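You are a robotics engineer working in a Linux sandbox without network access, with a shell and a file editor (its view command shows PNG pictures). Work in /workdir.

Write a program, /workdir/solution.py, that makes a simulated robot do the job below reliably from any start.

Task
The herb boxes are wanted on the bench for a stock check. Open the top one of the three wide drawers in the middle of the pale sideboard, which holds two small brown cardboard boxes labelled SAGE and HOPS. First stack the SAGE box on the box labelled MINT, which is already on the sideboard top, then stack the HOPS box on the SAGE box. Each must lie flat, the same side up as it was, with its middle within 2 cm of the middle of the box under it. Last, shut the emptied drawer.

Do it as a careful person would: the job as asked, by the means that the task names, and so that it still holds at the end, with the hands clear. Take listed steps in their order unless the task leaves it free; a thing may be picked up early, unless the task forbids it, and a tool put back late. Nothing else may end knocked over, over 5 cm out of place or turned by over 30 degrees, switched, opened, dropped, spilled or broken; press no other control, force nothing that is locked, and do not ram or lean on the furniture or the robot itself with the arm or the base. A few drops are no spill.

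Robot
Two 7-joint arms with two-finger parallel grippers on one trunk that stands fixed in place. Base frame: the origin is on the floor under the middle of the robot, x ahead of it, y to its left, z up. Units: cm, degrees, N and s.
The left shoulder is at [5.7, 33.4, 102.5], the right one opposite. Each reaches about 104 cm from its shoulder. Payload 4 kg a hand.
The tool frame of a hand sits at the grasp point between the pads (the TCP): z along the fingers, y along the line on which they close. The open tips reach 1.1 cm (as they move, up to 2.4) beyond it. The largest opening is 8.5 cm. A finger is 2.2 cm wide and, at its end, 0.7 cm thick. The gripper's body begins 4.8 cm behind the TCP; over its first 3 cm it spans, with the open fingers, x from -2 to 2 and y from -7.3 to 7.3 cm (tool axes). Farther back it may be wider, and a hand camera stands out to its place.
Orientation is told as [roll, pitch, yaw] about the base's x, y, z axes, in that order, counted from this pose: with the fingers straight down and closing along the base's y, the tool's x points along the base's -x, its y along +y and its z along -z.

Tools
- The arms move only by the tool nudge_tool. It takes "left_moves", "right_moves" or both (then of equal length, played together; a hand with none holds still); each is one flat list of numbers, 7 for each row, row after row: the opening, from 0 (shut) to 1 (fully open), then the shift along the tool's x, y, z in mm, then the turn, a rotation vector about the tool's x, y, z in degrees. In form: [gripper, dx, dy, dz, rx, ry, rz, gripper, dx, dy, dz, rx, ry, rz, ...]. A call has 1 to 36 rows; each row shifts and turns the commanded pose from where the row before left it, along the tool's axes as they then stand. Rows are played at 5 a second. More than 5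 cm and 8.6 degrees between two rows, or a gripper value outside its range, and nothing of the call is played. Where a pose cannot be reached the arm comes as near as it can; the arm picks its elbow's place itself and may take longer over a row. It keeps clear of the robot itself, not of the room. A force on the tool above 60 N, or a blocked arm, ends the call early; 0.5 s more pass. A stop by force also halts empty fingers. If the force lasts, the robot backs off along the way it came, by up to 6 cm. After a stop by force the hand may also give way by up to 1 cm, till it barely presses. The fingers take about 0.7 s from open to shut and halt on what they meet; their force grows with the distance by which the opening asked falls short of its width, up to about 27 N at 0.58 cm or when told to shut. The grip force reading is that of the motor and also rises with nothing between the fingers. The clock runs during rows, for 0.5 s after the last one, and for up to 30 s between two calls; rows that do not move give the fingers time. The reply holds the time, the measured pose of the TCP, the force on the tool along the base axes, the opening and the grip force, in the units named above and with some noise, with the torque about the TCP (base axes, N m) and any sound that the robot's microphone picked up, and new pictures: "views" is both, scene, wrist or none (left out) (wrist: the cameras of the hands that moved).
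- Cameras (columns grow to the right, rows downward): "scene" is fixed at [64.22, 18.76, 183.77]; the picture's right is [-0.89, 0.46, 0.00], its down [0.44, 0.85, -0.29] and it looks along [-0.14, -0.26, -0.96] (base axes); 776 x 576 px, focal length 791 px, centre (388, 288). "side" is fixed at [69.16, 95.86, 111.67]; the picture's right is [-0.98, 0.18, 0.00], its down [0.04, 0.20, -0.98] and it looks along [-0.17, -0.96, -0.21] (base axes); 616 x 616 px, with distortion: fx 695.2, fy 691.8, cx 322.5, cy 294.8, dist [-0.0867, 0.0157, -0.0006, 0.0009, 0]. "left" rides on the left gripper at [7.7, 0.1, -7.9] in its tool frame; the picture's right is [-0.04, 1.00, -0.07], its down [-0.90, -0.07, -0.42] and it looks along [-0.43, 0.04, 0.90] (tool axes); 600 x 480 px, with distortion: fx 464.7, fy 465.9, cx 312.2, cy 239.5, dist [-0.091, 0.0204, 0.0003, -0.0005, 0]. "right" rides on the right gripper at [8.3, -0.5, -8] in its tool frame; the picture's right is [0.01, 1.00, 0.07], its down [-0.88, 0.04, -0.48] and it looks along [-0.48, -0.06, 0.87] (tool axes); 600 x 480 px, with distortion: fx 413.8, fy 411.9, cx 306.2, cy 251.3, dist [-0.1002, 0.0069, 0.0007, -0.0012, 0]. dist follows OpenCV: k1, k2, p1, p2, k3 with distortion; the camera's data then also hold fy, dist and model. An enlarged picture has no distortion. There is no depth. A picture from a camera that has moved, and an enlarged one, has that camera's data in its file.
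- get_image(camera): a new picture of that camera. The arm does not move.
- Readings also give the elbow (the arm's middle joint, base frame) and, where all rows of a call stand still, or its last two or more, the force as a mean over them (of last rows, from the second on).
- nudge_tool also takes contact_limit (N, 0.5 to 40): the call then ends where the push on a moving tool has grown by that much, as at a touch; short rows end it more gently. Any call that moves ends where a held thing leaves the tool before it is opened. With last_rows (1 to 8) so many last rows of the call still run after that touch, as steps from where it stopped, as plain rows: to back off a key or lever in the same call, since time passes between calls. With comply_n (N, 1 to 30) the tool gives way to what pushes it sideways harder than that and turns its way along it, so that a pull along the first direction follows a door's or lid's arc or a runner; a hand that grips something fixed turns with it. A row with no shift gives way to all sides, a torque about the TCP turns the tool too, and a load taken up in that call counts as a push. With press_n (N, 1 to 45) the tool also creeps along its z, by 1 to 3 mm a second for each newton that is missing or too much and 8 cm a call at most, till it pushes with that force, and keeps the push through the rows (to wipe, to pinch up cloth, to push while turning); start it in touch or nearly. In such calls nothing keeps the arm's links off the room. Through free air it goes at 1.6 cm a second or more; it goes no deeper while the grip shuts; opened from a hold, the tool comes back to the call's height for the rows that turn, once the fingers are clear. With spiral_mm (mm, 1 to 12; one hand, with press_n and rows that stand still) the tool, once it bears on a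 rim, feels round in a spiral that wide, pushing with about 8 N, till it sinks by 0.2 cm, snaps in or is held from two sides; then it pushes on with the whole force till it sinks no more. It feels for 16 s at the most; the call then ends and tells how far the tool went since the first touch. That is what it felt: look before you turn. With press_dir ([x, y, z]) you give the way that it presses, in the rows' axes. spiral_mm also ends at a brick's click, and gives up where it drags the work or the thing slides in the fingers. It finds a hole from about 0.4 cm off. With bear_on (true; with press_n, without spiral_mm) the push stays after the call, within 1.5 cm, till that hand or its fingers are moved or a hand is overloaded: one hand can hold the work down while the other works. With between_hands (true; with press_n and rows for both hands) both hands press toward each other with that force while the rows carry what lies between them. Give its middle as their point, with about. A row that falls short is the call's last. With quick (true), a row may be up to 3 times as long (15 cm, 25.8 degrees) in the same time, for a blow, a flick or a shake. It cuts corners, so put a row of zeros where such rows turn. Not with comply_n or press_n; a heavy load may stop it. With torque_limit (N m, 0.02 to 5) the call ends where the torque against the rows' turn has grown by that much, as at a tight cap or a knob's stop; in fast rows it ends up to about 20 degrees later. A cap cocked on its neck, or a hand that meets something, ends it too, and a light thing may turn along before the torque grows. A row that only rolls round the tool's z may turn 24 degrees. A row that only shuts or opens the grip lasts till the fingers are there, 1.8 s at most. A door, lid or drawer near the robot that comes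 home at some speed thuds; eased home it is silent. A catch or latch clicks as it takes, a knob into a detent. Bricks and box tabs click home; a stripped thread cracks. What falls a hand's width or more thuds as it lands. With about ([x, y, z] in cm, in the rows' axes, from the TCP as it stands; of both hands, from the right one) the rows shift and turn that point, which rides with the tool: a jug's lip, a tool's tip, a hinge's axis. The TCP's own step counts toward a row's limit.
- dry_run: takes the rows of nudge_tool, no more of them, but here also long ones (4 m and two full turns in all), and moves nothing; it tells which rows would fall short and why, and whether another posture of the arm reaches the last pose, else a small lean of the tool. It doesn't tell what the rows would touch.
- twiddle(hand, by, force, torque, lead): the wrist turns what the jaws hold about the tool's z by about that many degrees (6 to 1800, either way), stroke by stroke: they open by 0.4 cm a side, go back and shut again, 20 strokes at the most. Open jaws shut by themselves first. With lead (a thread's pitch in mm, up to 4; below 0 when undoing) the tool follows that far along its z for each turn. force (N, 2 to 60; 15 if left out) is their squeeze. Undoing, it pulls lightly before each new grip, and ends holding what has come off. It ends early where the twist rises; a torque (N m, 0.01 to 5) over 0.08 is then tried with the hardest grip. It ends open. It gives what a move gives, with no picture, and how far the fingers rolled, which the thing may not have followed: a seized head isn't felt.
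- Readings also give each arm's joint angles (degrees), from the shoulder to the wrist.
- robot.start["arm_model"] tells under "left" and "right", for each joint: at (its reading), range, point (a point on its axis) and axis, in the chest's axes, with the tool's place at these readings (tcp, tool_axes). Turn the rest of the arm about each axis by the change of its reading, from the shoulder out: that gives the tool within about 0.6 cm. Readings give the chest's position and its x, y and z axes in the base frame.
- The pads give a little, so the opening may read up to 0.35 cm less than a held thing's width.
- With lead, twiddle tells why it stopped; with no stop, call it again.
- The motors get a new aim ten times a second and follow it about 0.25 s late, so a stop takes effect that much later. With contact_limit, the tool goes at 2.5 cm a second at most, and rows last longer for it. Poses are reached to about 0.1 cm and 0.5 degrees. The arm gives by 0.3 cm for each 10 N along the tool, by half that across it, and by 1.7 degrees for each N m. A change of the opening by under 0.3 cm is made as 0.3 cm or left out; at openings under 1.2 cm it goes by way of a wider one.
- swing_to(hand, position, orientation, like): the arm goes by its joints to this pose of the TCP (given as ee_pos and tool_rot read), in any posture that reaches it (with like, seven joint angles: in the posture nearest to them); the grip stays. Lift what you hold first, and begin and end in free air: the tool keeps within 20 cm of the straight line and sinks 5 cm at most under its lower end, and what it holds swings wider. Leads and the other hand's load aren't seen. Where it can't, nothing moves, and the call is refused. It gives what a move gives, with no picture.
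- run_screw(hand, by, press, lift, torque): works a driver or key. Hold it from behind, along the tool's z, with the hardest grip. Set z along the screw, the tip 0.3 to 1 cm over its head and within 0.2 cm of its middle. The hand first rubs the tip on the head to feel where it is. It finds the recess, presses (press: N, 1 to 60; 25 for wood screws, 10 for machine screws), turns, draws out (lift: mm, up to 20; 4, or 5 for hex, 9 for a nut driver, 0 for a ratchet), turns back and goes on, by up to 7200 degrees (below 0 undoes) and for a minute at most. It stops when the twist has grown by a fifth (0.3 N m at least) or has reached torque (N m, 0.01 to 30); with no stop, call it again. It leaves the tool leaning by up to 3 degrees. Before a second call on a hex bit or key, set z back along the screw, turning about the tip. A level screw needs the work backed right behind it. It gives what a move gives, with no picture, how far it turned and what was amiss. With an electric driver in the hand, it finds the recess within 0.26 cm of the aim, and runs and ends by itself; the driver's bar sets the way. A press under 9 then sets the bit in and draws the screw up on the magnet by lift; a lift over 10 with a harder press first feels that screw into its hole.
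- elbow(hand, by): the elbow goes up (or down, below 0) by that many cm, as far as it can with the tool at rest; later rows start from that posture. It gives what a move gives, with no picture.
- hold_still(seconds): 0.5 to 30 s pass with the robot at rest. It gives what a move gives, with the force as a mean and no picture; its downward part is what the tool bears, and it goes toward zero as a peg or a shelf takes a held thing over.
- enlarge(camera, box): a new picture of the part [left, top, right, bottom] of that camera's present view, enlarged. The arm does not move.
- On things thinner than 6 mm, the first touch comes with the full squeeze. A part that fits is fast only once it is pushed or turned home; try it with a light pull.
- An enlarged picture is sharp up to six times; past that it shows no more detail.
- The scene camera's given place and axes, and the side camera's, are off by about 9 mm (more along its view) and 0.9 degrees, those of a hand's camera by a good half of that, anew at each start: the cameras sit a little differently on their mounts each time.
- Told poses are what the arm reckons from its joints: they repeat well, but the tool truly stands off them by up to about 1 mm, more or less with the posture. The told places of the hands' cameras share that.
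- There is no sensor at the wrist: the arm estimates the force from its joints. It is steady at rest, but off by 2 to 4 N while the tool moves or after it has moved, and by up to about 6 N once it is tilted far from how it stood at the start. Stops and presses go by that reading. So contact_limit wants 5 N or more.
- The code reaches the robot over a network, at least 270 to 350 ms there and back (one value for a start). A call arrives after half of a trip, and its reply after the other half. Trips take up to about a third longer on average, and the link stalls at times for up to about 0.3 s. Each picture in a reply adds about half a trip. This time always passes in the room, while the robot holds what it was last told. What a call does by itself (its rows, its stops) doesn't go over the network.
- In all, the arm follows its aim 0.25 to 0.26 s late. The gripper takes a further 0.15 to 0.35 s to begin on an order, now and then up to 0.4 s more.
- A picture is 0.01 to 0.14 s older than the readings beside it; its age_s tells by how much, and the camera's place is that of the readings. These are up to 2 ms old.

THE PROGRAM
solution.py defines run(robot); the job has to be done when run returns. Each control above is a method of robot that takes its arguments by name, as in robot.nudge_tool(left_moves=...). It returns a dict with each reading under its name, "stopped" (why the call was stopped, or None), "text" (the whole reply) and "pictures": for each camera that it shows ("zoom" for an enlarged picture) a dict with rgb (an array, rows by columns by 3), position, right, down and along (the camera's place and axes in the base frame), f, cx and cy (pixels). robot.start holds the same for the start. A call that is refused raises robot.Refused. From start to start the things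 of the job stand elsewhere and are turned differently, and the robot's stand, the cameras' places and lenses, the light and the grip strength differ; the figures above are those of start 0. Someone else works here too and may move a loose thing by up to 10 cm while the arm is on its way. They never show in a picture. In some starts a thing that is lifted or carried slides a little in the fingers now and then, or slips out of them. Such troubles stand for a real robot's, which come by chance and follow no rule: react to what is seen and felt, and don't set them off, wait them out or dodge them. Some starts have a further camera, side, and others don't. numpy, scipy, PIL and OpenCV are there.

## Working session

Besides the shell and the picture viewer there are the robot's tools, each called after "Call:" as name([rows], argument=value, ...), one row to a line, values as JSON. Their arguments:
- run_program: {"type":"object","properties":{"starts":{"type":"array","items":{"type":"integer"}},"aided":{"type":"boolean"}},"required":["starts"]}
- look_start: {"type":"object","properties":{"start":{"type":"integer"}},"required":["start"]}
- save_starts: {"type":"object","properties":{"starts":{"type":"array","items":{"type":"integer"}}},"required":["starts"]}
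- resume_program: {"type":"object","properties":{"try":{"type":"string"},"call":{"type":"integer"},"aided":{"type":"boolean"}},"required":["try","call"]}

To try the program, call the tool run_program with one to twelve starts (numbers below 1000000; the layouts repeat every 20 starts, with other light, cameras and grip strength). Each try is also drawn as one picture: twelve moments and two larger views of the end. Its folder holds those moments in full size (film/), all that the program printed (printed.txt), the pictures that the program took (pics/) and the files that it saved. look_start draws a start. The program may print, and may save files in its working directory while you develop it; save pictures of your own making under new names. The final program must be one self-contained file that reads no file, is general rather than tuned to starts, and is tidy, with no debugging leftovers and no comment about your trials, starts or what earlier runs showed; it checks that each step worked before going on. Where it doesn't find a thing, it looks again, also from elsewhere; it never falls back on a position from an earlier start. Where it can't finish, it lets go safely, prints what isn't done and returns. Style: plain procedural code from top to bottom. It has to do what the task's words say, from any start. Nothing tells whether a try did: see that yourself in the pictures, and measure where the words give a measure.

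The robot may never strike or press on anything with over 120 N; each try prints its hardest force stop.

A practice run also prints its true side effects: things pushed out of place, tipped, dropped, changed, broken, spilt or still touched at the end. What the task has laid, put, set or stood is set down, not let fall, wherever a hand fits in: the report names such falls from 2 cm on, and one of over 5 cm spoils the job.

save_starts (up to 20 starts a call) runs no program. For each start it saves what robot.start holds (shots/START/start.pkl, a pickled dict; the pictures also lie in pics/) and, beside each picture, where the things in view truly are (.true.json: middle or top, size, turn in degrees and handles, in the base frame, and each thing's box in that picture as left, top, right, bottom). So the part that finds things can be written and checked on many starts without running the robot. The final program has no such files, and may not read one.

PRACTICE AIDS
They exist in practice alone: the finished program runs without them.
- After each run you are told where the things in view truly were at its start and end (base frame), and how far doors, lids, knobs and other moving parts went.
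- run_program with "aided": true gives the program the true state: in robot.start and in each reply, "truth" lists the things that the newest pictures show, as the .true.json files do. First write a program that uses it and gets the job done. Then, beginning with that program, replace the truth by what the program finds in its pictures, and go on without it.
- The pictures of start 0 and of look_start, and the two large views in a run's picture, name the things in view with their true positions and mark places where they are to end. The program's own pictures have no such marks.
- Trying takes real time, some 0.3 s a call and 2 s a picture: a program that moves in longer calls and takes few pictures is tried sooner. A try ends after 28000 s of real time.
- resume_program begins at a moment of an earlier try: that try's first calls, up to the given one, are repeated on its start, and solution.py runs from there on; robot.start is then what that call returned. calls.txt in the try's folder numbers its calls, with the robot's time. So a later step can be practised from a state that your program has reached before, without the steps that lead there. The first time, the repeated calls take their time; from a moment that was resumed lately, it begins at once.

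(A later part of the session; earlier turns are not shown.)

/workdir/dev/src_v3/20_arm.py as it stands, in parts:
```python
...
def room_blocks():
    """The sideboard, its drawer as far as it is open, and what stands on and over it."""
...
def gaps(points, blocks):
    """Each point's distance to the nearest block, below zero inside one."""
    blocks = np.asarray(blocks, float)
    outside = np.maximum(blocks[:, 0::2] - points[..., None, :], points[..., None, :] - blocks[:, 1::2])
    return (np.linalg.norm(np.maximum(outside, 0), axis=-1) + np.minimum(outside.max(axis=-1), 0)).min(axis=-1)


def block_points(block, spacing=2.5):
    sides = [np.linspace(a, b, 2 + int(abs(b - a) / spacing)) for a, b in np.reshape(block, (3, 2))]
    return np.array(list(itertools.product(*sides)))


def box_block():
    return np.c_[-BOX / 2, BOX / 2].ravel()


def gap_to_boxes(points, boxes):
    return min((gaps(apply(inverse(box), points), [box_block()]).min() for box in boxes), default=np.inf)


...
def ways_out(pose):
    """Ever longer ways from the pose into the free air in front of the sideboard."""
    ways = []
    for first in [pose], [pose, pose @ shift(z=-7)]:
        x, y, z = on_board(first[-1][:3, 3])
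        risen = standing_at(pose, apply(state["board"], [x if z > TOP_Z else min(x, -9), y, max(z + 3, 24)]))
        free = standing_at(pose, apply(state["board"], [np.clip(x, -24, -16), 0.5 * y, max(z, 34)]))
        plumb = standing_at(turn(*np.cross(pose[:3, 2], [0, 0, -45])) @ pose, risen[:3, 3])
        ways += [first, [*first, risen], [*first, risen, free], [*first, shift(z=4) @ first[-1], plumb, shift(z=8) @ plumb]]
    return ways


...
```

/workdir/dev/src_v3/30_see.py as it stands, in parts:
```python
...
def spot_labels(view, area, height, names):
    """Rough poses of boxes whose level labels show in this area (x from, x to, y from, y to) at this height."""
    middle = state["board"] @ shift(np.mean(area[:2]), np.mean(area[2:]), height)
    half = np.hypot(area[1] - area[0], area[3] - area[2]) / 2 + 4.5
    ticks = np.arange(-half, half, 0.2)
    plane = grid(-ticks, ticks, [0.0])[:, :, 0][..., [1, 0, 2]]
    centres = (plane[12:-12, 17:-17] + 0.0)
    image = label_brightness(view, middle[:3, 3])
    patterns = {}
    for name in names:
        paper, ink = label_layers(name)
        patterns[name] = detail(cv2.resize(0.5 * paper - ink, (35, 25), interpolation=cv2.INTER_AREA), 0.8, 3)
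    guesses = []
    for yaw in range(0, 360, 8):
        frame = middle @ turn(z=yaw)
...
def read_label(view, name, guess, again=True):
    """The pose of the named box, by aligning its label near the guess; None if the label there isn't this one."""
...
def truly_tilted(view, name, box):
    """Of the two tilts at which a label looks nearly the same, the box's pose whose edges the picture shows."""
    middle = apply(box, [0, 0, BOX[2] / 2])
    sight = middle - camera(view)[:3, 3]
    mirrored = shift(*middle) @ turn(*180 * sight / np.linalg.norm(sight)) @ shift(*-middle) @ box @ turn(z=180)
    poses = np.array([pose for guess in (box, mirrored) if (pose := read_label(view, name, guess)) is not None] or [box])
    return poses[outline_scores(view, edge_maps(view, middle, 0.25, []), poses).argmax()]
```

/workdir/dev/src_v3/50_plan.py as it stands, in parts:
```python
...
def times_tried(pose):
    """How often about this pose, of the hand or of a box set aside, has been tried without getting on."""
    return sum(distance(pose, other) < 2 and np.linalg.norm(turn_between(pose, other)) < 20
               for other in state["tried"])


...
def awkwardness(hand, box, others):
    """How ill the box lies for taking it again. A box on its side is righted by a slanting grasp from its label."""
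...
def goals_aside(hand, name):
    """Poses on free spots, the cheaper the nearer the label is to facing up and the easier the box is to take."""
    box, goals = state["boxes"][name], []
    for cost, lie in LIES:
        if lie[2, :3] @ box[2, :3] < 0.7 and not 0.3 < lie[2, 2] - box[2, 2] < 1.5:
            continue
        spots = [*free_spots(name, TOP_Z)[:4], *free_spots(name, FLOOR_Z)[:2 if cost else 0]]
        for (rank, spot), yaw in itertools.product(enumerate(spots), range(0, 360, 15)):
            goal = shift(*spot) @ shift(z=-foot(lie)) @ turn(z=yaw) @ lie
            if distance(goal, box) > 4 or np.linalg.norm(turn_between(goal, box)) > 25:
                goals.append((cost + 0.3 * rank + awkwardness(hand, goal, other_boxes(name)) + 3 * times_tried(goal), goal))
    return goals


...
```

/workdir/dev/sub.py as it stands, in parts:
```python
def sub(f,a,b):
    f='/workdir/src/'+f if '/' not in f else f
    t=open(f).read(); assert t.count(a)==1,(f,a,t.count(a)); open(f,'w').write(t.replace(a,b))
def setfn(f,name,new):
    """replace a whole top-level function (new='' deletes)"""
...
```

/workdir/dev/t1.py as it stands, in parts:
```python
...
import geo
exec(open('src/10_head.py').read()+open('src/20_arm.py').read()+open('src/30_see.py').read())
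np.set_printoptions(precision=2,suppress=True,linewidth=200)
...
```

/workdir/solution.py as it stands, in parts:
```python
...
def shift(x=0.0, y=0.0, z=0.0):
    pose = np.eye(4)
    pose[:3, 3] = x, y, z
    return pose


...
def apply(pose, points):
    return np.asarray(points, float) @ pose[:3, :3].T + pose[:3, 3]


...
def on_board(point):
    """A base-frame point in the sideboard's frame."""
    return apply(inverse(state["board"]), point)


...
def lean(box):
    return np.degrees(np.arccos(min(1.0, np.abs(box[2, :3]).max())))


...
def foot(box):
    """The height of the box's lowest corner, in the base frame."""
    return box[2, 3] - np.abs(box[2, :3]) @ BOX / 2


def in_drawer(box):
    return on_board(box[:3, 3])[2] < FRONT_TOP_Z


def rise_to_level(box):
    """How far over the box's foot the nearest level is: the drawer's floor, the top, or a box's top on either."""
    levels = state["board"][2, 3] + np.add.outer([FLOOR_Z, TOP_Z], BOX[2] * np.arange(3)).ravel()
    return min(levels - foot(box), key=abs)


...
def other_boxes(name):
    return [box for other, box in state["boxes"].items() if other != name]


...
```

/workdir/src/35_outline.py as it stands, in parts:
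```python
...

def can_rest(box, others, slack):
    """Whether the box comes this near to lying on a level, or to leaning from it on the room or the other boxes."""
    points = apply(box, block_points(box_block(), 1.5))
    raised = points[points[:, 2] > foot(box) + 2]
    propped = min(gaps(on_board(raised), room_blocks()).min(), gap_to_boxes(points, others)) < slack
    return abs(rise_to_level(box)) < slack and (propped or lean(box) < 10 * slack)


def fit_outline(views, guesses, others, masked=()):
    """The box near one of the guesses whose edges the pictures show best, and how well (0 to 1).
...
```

```bash
cat /tmp/bash_jobs.1000/6e20ff2b1f38/stdout /tmp/bash_jobs.1000/6e20ff2b1f38/stderr | sed 's/016_start//'
```

```text
2
42 0 L15.0 v2   0.43 -> 0.44 [97.08, -1.07, 88.3, 33.33, 3.74, 85.93]
42 1 L15.0 v3   0.33 -> 0.41 [96.18, -1.66, 88.97, 174.53, 33.54, -9.95]
42 2 L-9.4 v2 T 0.74 -> 0.73 [43.64, 9.94, 64.63, 14.43, 89.58, 42.35]
42 3 L15.0 v2 T 0.58 -> 0.58 [64.34, 17.58, 89.59, 51.86, 87.78, -143.45]
42 4 L15.0 v2 T 0.63 -> 0.63 [70.69, 10.42, 88.65, 90.0, 0.0, 129.18]
42 5 L15.0 v2 T 0.55 -> 0.55 [70.04, 15.09, 87.85, 91.85, 1.65, 59.5]
42 6 L15.0 v2   0.34 -> 0.33 [87.38, 12.23, 90.36, 118.27, -6.91, 100.86]
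42 7 L15.0 v3 T 0.58 -> 0.57 [69.67, 15.01, 88.65, 90.0, 0.0, 60.8]
45 0 L-9.4 v2   0.26 -> 0.26 [76.43, -2.93, 67.81, 89.31, 39.8, 166.59]
45 1 L15.0 v2   0.47 -> 0.47 [72.45, 3.98, 90.63, -18.97, 90.0, 0.0]
45 2 L15.0 v3 T 0.58 -> 0.58 [72.39, 4.06, 90.63, -19.83, 90.0, 0.0]
45 3 L-9.4 v2   0.28 -> 0.28 [76.36, -3.1, 67.79, 94.56, 40.5, 167.1]
45 4 L15.0 v2   0.36 -> 0.37 [104.67, 26.51, 89.02, 26.19, -1.47, 101.54]
45 5 L15.0 v3   0.39 -> 0.51 [103.84, 26.09, 89.44, 28.5, 1.3, 98.35]
45 6 L-9.4 v3   0.41 -> 0.33 [41.8, 17.18, 66.26, -4.1, -23.45, 97.22]
45 7 L15.0 v4   0.46 -> 0.52 [104.56, 26.32, 89.01, 28.56, 0.67, 97.42]
45 8 L15.0 v5 T 0.61 -> 0.62 [70.83, -7.85, 89.63, 90.0, 0.0, 49.07]
46 0 L15.0 v2   0.38 -> 0.37 [102.65, 6.01, 88.8, 31.25, 4.42, 88.95]
46 1 L15.0 v3   0.38 -> 0.38 [102.69, -1.28, 88.92, 31.24, 4.19, 70.61]
46 2 L-9.4 v2 T 0.72 -> 0.72 [64.21, 6.36, 64.56, 90.0, -0.0, 128.55]
46 3 L15.0 v2 T 0.53 -> 0.53 [69.0, 22.49, 88.96, 90.0, 0.0, -0.2]
51 0 L15.0 v2 T 0.68 -> 0.67 [71.08, 0.77, 88.63, 90.0, 0.0, 4.9]
51 1 L15.0 v2   0.32 -> 0.31 [96.55, -9.77, 88.43, 27.94, -0.62, 74.35]
51 2 L15.0 v3   0.46 -> 0.46 [96.92, -9.89, 88.25, 28.42, 1.84, 75.81]
51 3 L-9.4 v2 T 0.74 -> 0.74 [44.7, 8.79, 64.23, 90.0, 0.0, 150.4]
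51 4 L15.0 v2   0.48 -> 0.46 [95.07, -9.45, 88.51, -62.34, 3.01, 76.0]
51 5 L15.0 v2   0.41 -> 0.51 [94.17, -16.91, 89.3, -64.11, 1.49, 79.5]
51 6 L15.0 v2   0.41 -> 0.52 [94.64, -17.0, 89.01, -63.79, 2.27, 79.01]
51 7 L15.0 v3   0.41 -> 0.52 [94.64, -17.0, 89.01, -63.79, 2.27, 79.01]
51 8 L15.0 v4   0.41 -> 0.52 [94.64, -17.0, 89.01, -63.79, 2.27, 79.01]
51 9 L15.0 v2   0.35 -> 0.33 [96.74, -11.39, 89.82, 73.17, -24.66, 171.22]
51 10 L15.0 v3   0.46 -> 0.45 [96.5, -9.81, 88.53, 28.45, 2.02, 75.74]
51 11 L-9.4 v2 T 0.81 -> 0.81 [36.2, 0.54, 63.84, 86.87, -0.05, 34.91]
51 12 L15.0 v2 T 0.68 -> 0.68 [66.08, -2.18, 88.63, 90.0, 0.0, 60.25]
51 13 L15.0 v2 T 0.62 -> 0.62 [66.17, -2.12, 88.63, 90.0, 0.0, 119.95]
Done: SAGE is on MINT, HOPS is on SAGE and the drawer is shut.
Done: SAGE is on MINT, HOPS is on SAGE and the drawer is shut.
Done: SAGE is on MINT, HOPS is on SAGE and the drawer is shut.
Done: SAGE is on MINT, HOPS is on SAGE and the drawer is shut.
```

```bash
cd /workdir && python3 - <<'E'
import sys; sys.path.insert(0,'dev')
from sub import *
setfn('35_outline.py','can_rest','''
def can_rest(box, others, slack):
    """Whether the box comes this near to lying on a level, or to leaning from it on the drawer or another box."""
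    points = apply(box, block_points(box_block(), 1.5))
    raised = points[points[:, 2] > foot(box) + 2]
    on_wall = in_drawer(box) and gaps(on_board(raised), room_blocks()).min() < slack
    propped = on_wall or gap_to_boxes(points, others) < slack
    return abs(rise_to_level(box)) < slack and (propped or lean(box) < 10 * slack)
''')
sub('20_arm.py','''        ways += [first, [*first, risen], [*first, risen, free], [*first, shift(z=4) @ first[-1], plumb, shift(z=8) @ plumb]]
''','''        ways += [first, [*first, risen], [*first, risen, free],
                 [*first, shift(z=4) @ first[-1], plumb, shift(z=8) @ plumb]]
''')
sub('30_see.py','''    poses = np.array([pose for guess in (box, mirrored) if (pose := read_label(view, name, guess)) is not None] or [box])
''','''    readings = [read_label(view, name, guess) for guess in (box, mirrored)]
    poses = np.array([pose for pose in readings if pose is not None] or [box])
''')
sub('30_see.py','centres = (plane[12:-12, 17:-17] + 0.0)','centres = plane[12:-12, 17:-17]')
sub('50_plan.py','''                goals.append((cost + 0.3 * rank + awkwardness(hand, goal, other_boxes(name)) + 3 * times_tried(goal), goal))
''','''                trouble = 0.3 * rank + awkwardness(hand, goal, other_boxes(name)) + 3 * times_tried(goal)
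                goals.append((cost + trouble, goal))
''')
E
bash dev/build.sh final; awk 'length>120{print FILENAME":"FNR": "length}' solution.py; grep -nE "dbg|show\(|DEV" solution.py; timeout 570 python3 dev/evaloutline.py 016_start45 016_start51 | sed 's/016_start//' | cut -c1-60
```

```text
1563 solution.py
45 0 L-9.4 v2   0.26 -> 0.26 [76.43, -2.93, 67.81, 89.31, 39
45 1 L15.0 v2   0.47 -> 0.48 [72.43, 4.05, 90.63, -19.55, 90
45 2 L15.0 v3 T 0.58 -> 0.59 [72.39, 4.06, 90.63, -19.82, 90
45 3 L-9.4 v2   0.28 -> 0.28 [76.36, -3.1, 67.79, 94.56, 40.
45 4 L15.0 v2   0.36 -> 0.25 [100.96, 25.72, 89.63, 90.0, 0.
45 5 L15.0 v3   0.39 -> 0.4 [110.58, 2.61, 88.88, 0.0, 0.0, 
45 6 L-9.4 v3   0.41 -> 0.33 [41.8, 17.18, 66.26, -4.1, -23.
45 7 L15.0 v4   0.46 -> 0.4 [110.58, 2.61, 88.88, 0.0, 0.0, 
45 8 L15.0 v5 T 0.61 -> 0.61 [70.81, -7.84, 89.63, 90.0, 0.0
51 0 L15.0 v2 T 0.68 -> 0.67 [71.09, 0.77, 88.63, 90.0, 0.0,
51 1 L15.0 v2   0.32 -> 0.3 [95.93, -11.44, 89.63, -74.77, 9
51 2 L15.0 v3   0.46 -> 0.42 [94.36, -15.98, 89.63, -168.32,
51 3 L-9.4 v2 T 0.74 -> 0.74 [44.7, 8.79, 64.23, 90.0, 0.0, 
51 4 L15.0 v2   0.48 -> 0.41 [94.44, -15.99, 89.63, 11.8, 90
51 5 L15.0 v2   0.41 -> 0.41 [94.4, -15.99, 89.63, -168.11, 
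51 6 L15.0 v2   0.41 -> 0.41 [94.45, -16.04, 89.63, -167.99,
51 7 L15.0 v3   0.41 -> 0.41 [94.45, -16.04, 89.63, -167.99,
51 8 L15.0 v4   0.41 -> 0.41 [94.45, -16.04, 89.63, -167.99,
51 9 L15.0 v2   0.35 -> 0.32 [94.22, -15.9, 89.63, -167.99, 
51 10 L15.0 v3   0.46 -> 0.34 [98.68, -12.19, 88.63, 90.0, 0
51 11 L-9.4 v2 T 0.81 -> 0.81 [36.2, 0.54, 63.84, 86.87, -0.
51 12 L15.0 v2 T 0.68 -> 0.68 [66.08, -2.18, 88.63, 90.0, 0.
51 13 L15.0 v2 T 0.62 -> 0.62 [66.17, -2.12, 88.63, 90.0, 0.
```

Call:
run_program(starts=[100,101,102,103,104,105,106,107,108,109])

```text
start 100: the program ran to its end; ended at 288 s after 100 calls; force stops 0; side effects: none; picture: runs/019_start100/film.png
truly, at the start (base frame, cm): top sideboard drawer middle [85.3, -6.0, 67.3], slid to 0.0 (shut 0.0, open 34.8); dried herb box middle [80.0, -2.0, 87.6], turned -135.0 degrees; left hot plate heat dial middle [75.4, -28.4, 90.0], turned to 210.0 degrees (shut 210.0, open 0.0); right hot plate heat dial middle [75.1, -51.4, 90.0], turned to 210.0 degrees (shut 210.0, open 0.0)
truly, at the end (base frame, cm): top sideboard drawer middle [85.3, -6.0, 67.3], slid to -0.0 (shut 0.0, open 34.8); dried herb box middle [80.1, -2.0, 91.6], turned 45.0 degrees; dried herb box middle [80.0, -2.1, 87.6], turned -135.0 degrees; dried herb box middle [80.0, -2.0, 95.6], turned -135.0 degrees; left hot plate heat dial middle [75.4, -28.4, 90.0], turned to 210.0 degrees (shut 210.0, open 0.0)
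truly, parts that move: top sideboard drawer slides from 0 (shut) to 348 (open) mm: 0 at the start, 0 to 329.8 on the way, -0 at the end; left hot plate heat dial turns from 210 (shut) to 0 (open) degrees: 210 at the start, 210 to 210 on the way, 210 at the end; right hot plate heat dial turns from 210 (shut) to 0 (open) degrees: 210 at the start, 210 to 210 on the way, 210 at the end; corks drawer slides from 0 (shut) to 125 (open) mm: 0 at the start, 0 to 0 on the way, 0 at the end; vials drawer slides from 0 (shut) to 125 (open) mm: 0 at the start, 0 to 0 on the way, 0 at the end; caps drawer slides from 0 (shut) to 125 (open) mm: 0 at the start, 0 to 0 on the way, 0 at the end; mint drawer slides from 0 (shut) to 125 (open) mm: 0 at the start, 0 to 0 on the way, 0 at the end; middle sideboard drawer slides from 0 (shut) to 348 (open) mm: 0 at the start, 0 to 0 on the way, 0 at the end
Done: SAGE is on MINT, HOPS is on SAGE and the drawer is shut.

start 101: the program ran to its end; ended at 283 s after 110 calls; force stops 0; side effects: none; picture: runs/019_start101/film.png
truly, at the start (base frame, cm): top sideboard drawer middle [66.8, -5.6, 66.9], slid to 5.44 (shut 0.0, open 34.8); dried herb box middle [62.8, 0.5, 62.7], turned -129.0 degrees; dried herb box middle [64.2, -2.0, 87.2], turned -120.0 degrees; dried herb box middle [74.0, -15.5, 62.7], turned 56.0 degrees; left hot plate heat dial middle [63.4, -28.3, 89.5], turned to 210.0 degrees (shut 210.0, open 0.0); right hot plate heat dial middle [64.3, -51.3, 89.5], turned to 210.0 degrees (shut 210.0, open 0.0); hot plate middle [77.9, -39.3, 89.4], turned -88.0 degrees
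truly, at the end (base frame, cm): top sideboard drawer middle [72.2, -5.4, 66.9], slid to -0.0 (shut 0.0, open 34.8); dried herb box middle [64.4, -2.3, 91.2], turned -105.0 degrees; dried herb box middle [64.2, -2.0, 87.2], turned -120.0 degrees; dried herb box middle [64.4, -2.5, 95.2], turned 75.0 degrees; right hot plate heat dial middle [64.3, -51.3, 89.5], turned to 210.0 degrees (shut 210.0, open 0.0); left hot plate heat dial middle [63.4, -28.3, 89.5], turned to 210.0 degrees (shut 210.0, open 0.0); hot plate middle [77.9, -39.3, 89.4], turned -88.0 degrees
truly, parts that move: top sideboard drawer slides from 0 (shut) to 348 (open) mm: 54.4 at the start, -0 to 323.3 on the way, -0 at the end; left hot plate heat dial turns from 210 (shut) to 0 (open) degrees: 210 at the start, 210 to 210 on the way, 210 at the end; right hot plate heat dial turns from 210 (shut) to 0 (open) degrees: 210 at the start, 210 to 210 on the way, 210 at the end; corks drawer slides from 0 (shut) to 125 (open) mm: 0 at the start, 0 to 0 on the way, 0 at the end; vials drawer slides from 0 (shut) to 125 (open) mm: 0 at the start, 0 to 0 on the way, 0 at the end; middle sideboard drawer slides from 0 (shut) to 348 (open) mm: 0 at the start, 0 to 0 on the way, 0 at the end; right sideboard door turns from 0 (shut) to 108 (open) degrees: 0 at the start, 0 to 0 on the way, 0 at the end
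Done: SAGE is on MINT, HOPS is on SAGE and the drawer is shut.

start 102: the program ran to its end; ended at 245 s after 95 calls; force stops 0; side effects: none; picture: runs/019_start102/film.png
truly, at the start (base frame, cm): top sideboard drawer middle [74.9, -0.1, 67.5], slid to 0.0 (shut 0.0, open 34.8); dried herb box middle [65.2, 1.8, 87.8], turned 109.0 degrees; left hot plate heat dial middle [66.0, -22.8, 90.1], turned to 210.0 degrees (shut 210.0, open 0.0); right hot plate heat dial middle [66.7, -45.8, 90.1], turned to 210.0 degrees (shut 210.0, open 0.0); hot plate middle [80.4, -33.9, 90.0], turned -88.0 degrees
truly, at the end (base frame, cm): top sideboard drawer middle [74.9, -0.1, 67.5], slid to -0.0 (shut 0.0, open 34.8); dried herb box middle [65.2, 1.8, 91.8], turned 110.0 degrees; dried herb box middle [65.2, 1.8, 87.8], turned 109.0 degrees; dried herb box middle [65.2, 1.8, 95.8], turned 110.0 degrees; right hot plate heat dial middle [66.7, -45.8, 90.1], turned to 210.0 degrees (shut 210.0, open 0.0); left hot plate heat dial middle [66.0, -22.8, 90.1], turned to 210.0 degrees (shut 210.0, open 0.0)
truly, parts that move: top sideboard drawer slides from 0 (shut) to 348 (open) mm: 0 at the start, 0 to 331.4 on the way, -0 at the end; left hot plate heat dial turns from 210 (shut) to 0 (open) degrees: 210 at the start, 210 to 210 on the way, 210 at the end; right hot plate heat dial turns from 210 (shut) to 0 (open) degrees: 210 at the start, 210 to 210 on the way, 210 at the end; middle sideboard drawer slides from 0 (shut) to 348 (open) mm: 0 at the start, 0 to 0 on the way, 0 at the end; left sideboard door turns from 0 (shut) to 108 (open) degrees: 0 at the start, 0 to 0 on the way, 0 at the end; right sideboard door turns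 from 0 (shut) to 108 (open) degrees: 0 at the start, 0 to 0 on the way, 0 at the end
Done: SAGE is on MINT, HOPS is on SAGE and the drawer is shut.

start 103: the program ran to its end; ended at 275 s after 91 calls; force stops 0; side effects: none; picture: runs/019_start103/film.png
truly, at the start (base frame, cm): top sideboard drawer middle [82.5, -4.7, 68.1], slid to 6.64 (shut 0.0, open 34.8); dried herb box middle [87.3, -6.8, 63.9], turned -3.0 degrees; dried herb box middle [85.4, -8.1, 88.4], turned 1.0 degrees; dried herb box middle [96.0, -14.2, 63.9], turned -121.0 degrees; left hot plate heat dial middle [77.1, -26.7, 90.7], turned to 210.0 degrees (shut 210.0, open 0.0); right hot plate heat dial middle [74.5, -49.6, 90.7], turned to 210.0 degrees (shut 210.0, open 0.0)
truly, at the end (base frame, cm): top sideboard drawer middle [89.1, -5.4, 68.1], slid to -0.0 (shut 0.0, open 34.8); dried herb box middle [85.3, -7.8, 92.4], turned 15.0 degrees; dried herb box middle [85.5, -8.0, 88.4], turned 1.0 degrees; dried herb box middle [85.4, -7.8, 96.4], turned -105.0 degrees; left hot plate heat dial middle [77.1, -26.7, 90.7], turned to 210.0 degrees (shut 210.0, open 0.0)
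truly, parts that move: top sideboard drawer slides from 0 (shut) to 348 (open) mm: 66.4 at the start, -0 to 331.5 on the way, -0 at the end; left hot plate heat dial turns from 210 (shut) to 0 (open) degrees: 210 at the start, 210 to 210 on the way, 210 at the end; right hot plate heat dial turns from 210 (shut) to 0 (open) degrees: 210 at the start, 210 to 210 on the way, 210 at the end; corks drawer slides from 0 (shut) to 125 (open) mm: 0 at the start, 0 to 0 on the way, 0 at the end; vials drawer slides from 0 (shut) to 125 (open) mm: 0 at the start, 0 to 0 on the way, 0 at the end; caps drawer slides from 0 (shut) to 125 (open) mm: 0 at the start, 0 to 0 on the way, 0 at the end; mint drawer slides from 0 (shut) to 125 (open) mm: 0 at the start, 0 to 0 on the way, 0 at the end; droppers drawer slides from 0 (shut) to 125 (open) mm: 0 at the start, 0 to 0 on the way, 0 at the end
Done: SAGE is on MINT, HOPS is on SAGE and the drawer is shut.

start 104: the program ran to its end; ended at 263 s after 95 calls; force stops 0; side effects: none; picture: runs/019_start104/film.png
truly, at the start (base frame, cm): top sideboard drawer middle [74.1, -0.4, 67.5], slid to 5.35 (shut 0.0, open 34.8); dried herb box middle [84.4, 6.9, 63.3], turned 4.0 degrees; dried herb box middle [76.7, 4.7, 87.8], turned -117.0 degrees; dried herb box middle [86.1, -3.2, 63.3], turned 11.0 degrees; left hot plate heat dial middle [67.6, -22.3, 90.1], turned to 210.0 degrees (shut 210.0, open 0.0); right hot plate heat dial middle [65.2, -45.2, 90.1], turned to 210.0 degrees (shut 210.0, open 0.0)
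truly, at the end (base frame, cm): top sideboard drawer middle [79.5, -0.9, 67.5], slid to -0.0 (shut 0.0, open 34.8); dried herb box middle [76.7, 4.7, 91.8], turned -117.0 degrees; dried herb box middle [76.8, 4.7, 87.8], turned -117.0 degrees; dried herb box middle [76.8, 4.5, 95.8], turned 18.0 degrees; left hot plate heat dial middle [67.6, -22.3, 90.1], turned to 210.0 degrees (shut 210.0, open 0.0); hot plate middle [80.4, -35.2, 90.0], turned -96.0 degrees
truly, parts that move: top sideboard drawer slides from 0 (shut) to 348 (open) mm: 53.5 at the start, -0 to 338.1 on the way, -0 at the end; left hot plate heat dial turns from 210 (shut) to 0 (open) degrees: 210 at the start, 210 to 210 on the way, 210 at the end; right hot plate heat dial turns from 210 (shut) to 0 (open) degrees: 210 at the start, 210 to 210 on the way, 210 at the end; corks drawer slides from 0 (shut) to 125 (open) mm: 0 at the start, 0 to 0 on the way, 0 at the end; vials drawer slides from 0 (shut) to 125 (open) mm: 0 at the start, 0 to 0 on the way, 0 at the end; caps drawer slides from 0 (shut) to 125 (open) mm: 0 at the start, 0 to 0 on the way, 0 at the end; droppers drawer slides from 0 (shut) to 125 (open) mm: 0 at the start, 0 to 0 on the way, 0 at the end; mint drawer slides from 0 (shut) to 125 (open) mm: 0 at the start, 0 to 0 on the way, 0 at the end
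Done: SAGE is on MINT, HOPS is on SAGE and the drawer is shut.

start 105: the program ran to its end; ended at 296 s after 98 calls; force stops 0; side effects: none; picture: runs/019_start105/film.png
truly, at the start (base frame, cm): top sideboard drawer middle [80.9, 11.1, 68.5], slid to 3.61 (shut 0.0, open 34.8); dried herb box middle [80.2, 5.6, 88.8], turned -165.0 degrees; dried herb box middle [91.9, 0.2, 64.3], turned -2.0 degrees; left hot plate heat dial middle [77.1, -11.8, 91.1], turned to 210.0 degrees (shut 210.0, open 0.0)
truly, at the end (base frame, cm): top sideboard drawer middle [84.5, 11.5, 68.5], slid to -0.0 (shut 0.0, open 34.8); dried herb box middle [80.2, 5.6, 92.8], turned 15.0 degrees; dried herb box middle [80.2, 5.6, 88.8], turned -165.0 degrees; dried herb box middle [80.3, 5.3, 96.8], turned 45.0 degrees; right hot plate heat dial middle [79.4, -34.7, 91.1], turned to 210.0 degrees (shut 210.0, open 0.0); left hot plate heat dial middle [77.1, -11.8, 91.1], turned to 210.0 degrees (shut 210.0, open 0.0); hot plate middle [92.3, -21.9, 91.0], turned -84.0 degrees
truly, parts that move: top sideboard drawer slides from 0 (shut) to 348 (open) mm: 36.1 at the start, -0 to 330.4 on the way, -0 at the end; left hot plate heat dial turns from 210 (shut) to 0 (open) degrees: 210 at the start, 210 to 210 on the way, 210 at the end; right hot plate heat dial turns from 210 (shut) to 0 (open) degrees: 210 at the start, 210 to 210 on the way, 210 at the end; corks drawer slides from 0 (shut) to 125 (open) mm: 0 at the start, 0 to 0 on the way, 0 at the end; vials drawer slides from 0 (shut) to 125 (open) mm: 0 at the start, 0 to 0 on the way, 0 at the end; caps drawer slides from 0 (shut) to 125 (open) mm: 0 at the start, 0 to 0 on the way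, 0 at the end; mint drawer slides from 0 (shut) to 125 (open) mm: 0 at the start, 0 to 0 on the way, 0 at the end; droppers drawer slides from 0 (shut) to 125 (open) mm: 0 at the start, 0 to 0 on the way, 0 at the end
Done: SAGE is on MINT, HOPS is on SAGE and the drawer is shut.

start 106: the program ran to its end; ended at 295 s after 96 calls; force stops 0; side effects: none; picture: runs/019_start106/film.png
truly, at the start (base frame, cm): top sideboard drawer middle [80.3, 5.5, 67.9], slid to 0.0 (shut 0.0, open 34.8); dried herb box middle [73.4, 4.3, 88.2], turned -131.0 degrees; left hot plate heat dial middle [72.7, -17.8, 90.5], turned to 210.0 degrees (shut 210.0, open 0.0); right hot plate heat dial middle [74.8, -40.7, 90.5], turned to 210.0 degrees (shut 210.0, open 0.0)
truly, at the end (base frame, cm): top sideboard drawer middle [80.3, 5.5, 67.9], slid to -0.0 (shut 0.0, open 34.8); dried herb box middle [73.3, 4.2, 92.2], turned 34.0 degrees; dried herb box middle [73.3, 4.3, 88.2], turned -131.0 degrees; dried herb box middle [73.3, 4.0, 96.2], turned 34.0 degrees; right hot plate heat dial middle [74.8, -40.7, 90.5], turned to 210.0 degrees (shut 210.0, open 0.0); left hot plate heat dial middle [72.7, -17.8, 90.5], turned to 210.0 degrees (shut 210.0, open 0.0); hot plate middle [87.8, -28.0, 90.4], turned -85.0 degrees
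truly, parts that move: top sideboard drawer slides from 0 (shut) to 348 (open) mm: 0 at the start, 0 to 334.5 on the way, -0 at the end; left hot plate heat dial turns from 210 (shut) to 0 (open) degrees: 210 at the start, 210 to 210 on the way, 210 at the end; right hot plate heat dial turns from 210 (shut) to 0 (open) degrees: 210 at the start, 210 to 210 on the way, 210 at the end; corks drawer slides from 0 (shut) to 125 (open) mm: 0 at the start, 0 to 0 on the way, 0 at the end; middle sideboard drawer slides from 0 (shut) to 348 (open) mm: 0 at the start, 0 to 0 on the way, 0 at the end; left sideboard door turns from 0 (shut) to 108 (open) degrees: 0 at the start, 0 to 0 on the way, 0 at the end; right sideboard door turns from 0 (shut) to 108 (open) degrees: 0 at the start, 0 to 0 on the way, 0 at the end
Done: SAGE is on MINT, HOPS is on SAGE and the drawer is shut.

start 107: the program ran to its end; ended at 319 s after 109 calls; force stops 0; side effects: none; picture: runs/019_start107/film.png
truly, at the start (base frame, cm): top sideboard drawer middle [73.9, 2.8, 68.4], slid to 5.11 (shut 0.0, open 34.8); dried herb box middle [67.7, 6.6, 88.7], turned -58.0 degrees; dried herb box middle [86.2, -0.2, 64.2], turned 109.0 degrees; left hot plate heat dial middle [68.4, -19.4, 91.0], turned to 210.0 degrees (shut 210.0, open 0.0)
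truly, at the end (base frame, cm): top sideboard drawer middle [79.0, 2.6, 68.4], slid to -0.0 (shut 0.0, open 34.8); dried herb box middle [67.5, 7.0, 92.7], turned -88.0 degrees; dried herb box middle [67.7, 6.7, 88.7], turned -58.0 degrees; dried herb box middle [67.3, 7.2, 96.7], turned -88.0 degrees; left hot plate heat dial middle [68.4, -19.4, 91.0], turned to 210.0 degrees (shut 210.0, open 0.0)
truly, parts that move: top sideboard drawer slides from 0 (shut) to 348 (open) mm: 51.1 at the start, -0 to 336.5 on the way, -0 at the end; left hot plate heat dial turns from 210 (shut) to 0 (open) degrees: 210 at the start, 210 to 210 on the way, 210 at the end; corks drawer slides from 0 (shut) to 125 (open) mm: 0 at the start, 0 to 0 on the way, 0 at the end; caps drawer slides from 0 (shut) to 125 (open) mm: 0 at the start, 0 to 0 on the way, 0 at the end; middle sideboard drawer slides from 0 (shut) to 348 (open) mm: 0 at the start, 0 to 0 on the way, 0 at the end; left sideboard door turns from 0 (shut) to 108 (open) degrees: 0 at the start, 0 to 0 on the way, 0 at the end; right sideboard door turns from 0 (shut) to 108 (open) degrees: 0 at the start, 0 to 0 on the way, 0 at the end
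Done: SAGE is on MINT, HOPS is on SAGE and the drawer is shut.

start 108: the program ran to its end; ended at 278 s after 97 calls; force stops 0; side effects: none; picture: runs/019_start108/film.png
truly, at the start (base frame, cm): top sideboard drawer middle [68.1, -12.7, 67.4], slid to 4.26 (shut 0.0, open 34.8); dried herb box middle [73.2, -8.5, 63.3], turned -173.0 degrees; dried herb box middle [63.3, -15.1, 87.7], turned -177.0 degrees; dried herb box middle [74.0, -18.3, 63.3], turned -22.0 degrees; left hot plate heat dial middle [61.8, -35.0, 90.1], turned to 210.0 degrees (shut 210.0, open 0.0); right hot plate heat dial middle [60.8, -58.0, 90.1], turned to 210.0 degrees (shut 210.0, open 0.0); hot plate middle [75.4, -47.1, 90.0], turned -93.0 degrees
truly, at the end (base frame, cm): top sideboard drawer middle [72.4, -12.9, 67.4], slid to -0.0 (shut 0.0, open 34.8); dried herb box middle [63.2, -15.1, 91.7], turned -178.0 degrees; dried herb box middle [63.0, -15.1, 87.7], turned -177.0 degrees; dried herb box middle [63.2, -15.2, 95.7], turned 2.0 degrees; right hot plate heat dial middle [60.8, -58.0, 90.1], turned to 210.0 degrees (shut 210.0, open 0.0); left hot plate heat dial middle [61.8, -35.0, 90.1], turned to 210.0 degrees (shut 210.0, open 0.0); hot plate middle [75.4, -47.1, 90.0], turned -93.0 degrees
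truly, parts that move: top sideboard drawer slides from 0 (shut) to 348 (open) mm: 42.6 at the start, -0 to 326.6 on the way, -0 at the end; left hot plate heat dial turns from 210 (shut) to 0 (open) degrees: 210 at the start, 210 to 210 on the way, 210 at the end; right hot plate heat dial turns from 210 (shut) to 0 (open) degrees: 210 at the start, 210 to 210 on the way, 210 at the end; corks drawer slides from 0 (shut) to 125 (open) mm: 0 at the start, 0 to 0 on the way, 0 at the end; vials drawer slides from 0 (shut) to 125 (open) mm: 0 at the start, 0 to 0 on the way, 0 at the end; middle sideboard drawer slides from 0 (shut) to 348 (open) mm: 0 at the start, 0 to 0 on the way, 0 at the end; left sideboard door turns from 0 (shut) to 108 (open) degrees: 0 at the start, 0 to 0 on the way, 0 at the end; right sideboard door turns from 0 (shut) to 108 (open) degrees: 0 at the start, 0 to 0 on the way, 0 at the end
Done: SAGE is on MINT, HOPS is on SAGE and the drawer is shut.

start 109: the program ran to its end; ended at 324 s after 124 calls; force stops 0; side effects: none; picture: runs/019_start109/film.png
truly, at the start (base frame, cm): top sideboard drawer middle [69.0, -2.3, 68.6], slid to 3.44 (shut 0.0, open 34.8); dried herb box middle [68.9, 4.2, 64.5], turned 138.0 degrees; dried herb box middle [69.4, 2.0, 88.9], turned -81.0 degrees; dried herb box middle [73.8, -10.4, 64.5], turned -124.0 degrees; left hot plate heat dial middle [60.6, -24.1, 91.3], turned to 210.0 degrees (shut 210.0, open 0.0); right hot plate heat dial middle [58.2, -46.9, 91.3], turned to 210.0 degrees (shut 210.0, open 0.0); hot plate middle [73.5, -37.0, 91.2], turned -96.0 degrees
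truly, at the end (base frame, cm): top sideboard drawer middle [72.4, -2.7, 68.6], slid to -0.0 (shut 0.0, open 34.8); dried herb box middle [69.5, 2.0, 92.9], turned 99.0 degrees; dried herb box middle [69.4, 2.0, 88.9], turned -81.0 degrees; dried herb box middle [69.6, 2.1, 96.9], turned -81.0 degrees; right hot plate heat dial middle [58.2, -46.9, 91.3], turned to 210.0 degrees (shut 210.0, open 0.0); left hot plate heat dial middle [60.6, -24.1, 91.3], turned to 210.0 degrees (shut 210.0, open 0.0); hot plate middle [73.5, -37.0, 91.2], turned -96.0 degrees
truly, parts that move: top sideboard drawer slides from 0 (shut) to 348 (open) mm: 34.4 at the start, -0 to 332.9 on the way, -0 at the end; left hot plate heat dial turns from 210 (shut) to 0 (open) degrees: 210 at the start, 210 to 210 on the way, 210 at the end; right hot plate heat dial turns from 210 (shut) to 0 (open) degrees: 210 at the start, 210 to 210 on the way, 210 at the end; corks drawer slides from 0 (shut) to 125 (open) mm: 0 at the start, 0 to 0 on the way, 0 at the end; vials drawer slides from 0 (shut) to 125 (open) mm: 0 at the start, 0 to 0 on the way, 0 at the end; caps drawer slides from 0 (shut) to 125 (open) mm: 0 at the start, 0 to 0 on the way, 0 at the end; mint drawer slides from 0 (shut) to 125 (open) mm: 0 at the start, 0 to 0 on the way, 0 at the end; tins drawer slides from 0 (shut) to 125 (open) mm: 0 at the start, 0 to 0 on the way, 0 at the end
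Done: SAGE is on MINT, HOPS is on SAGE and the drawer is shut.
```

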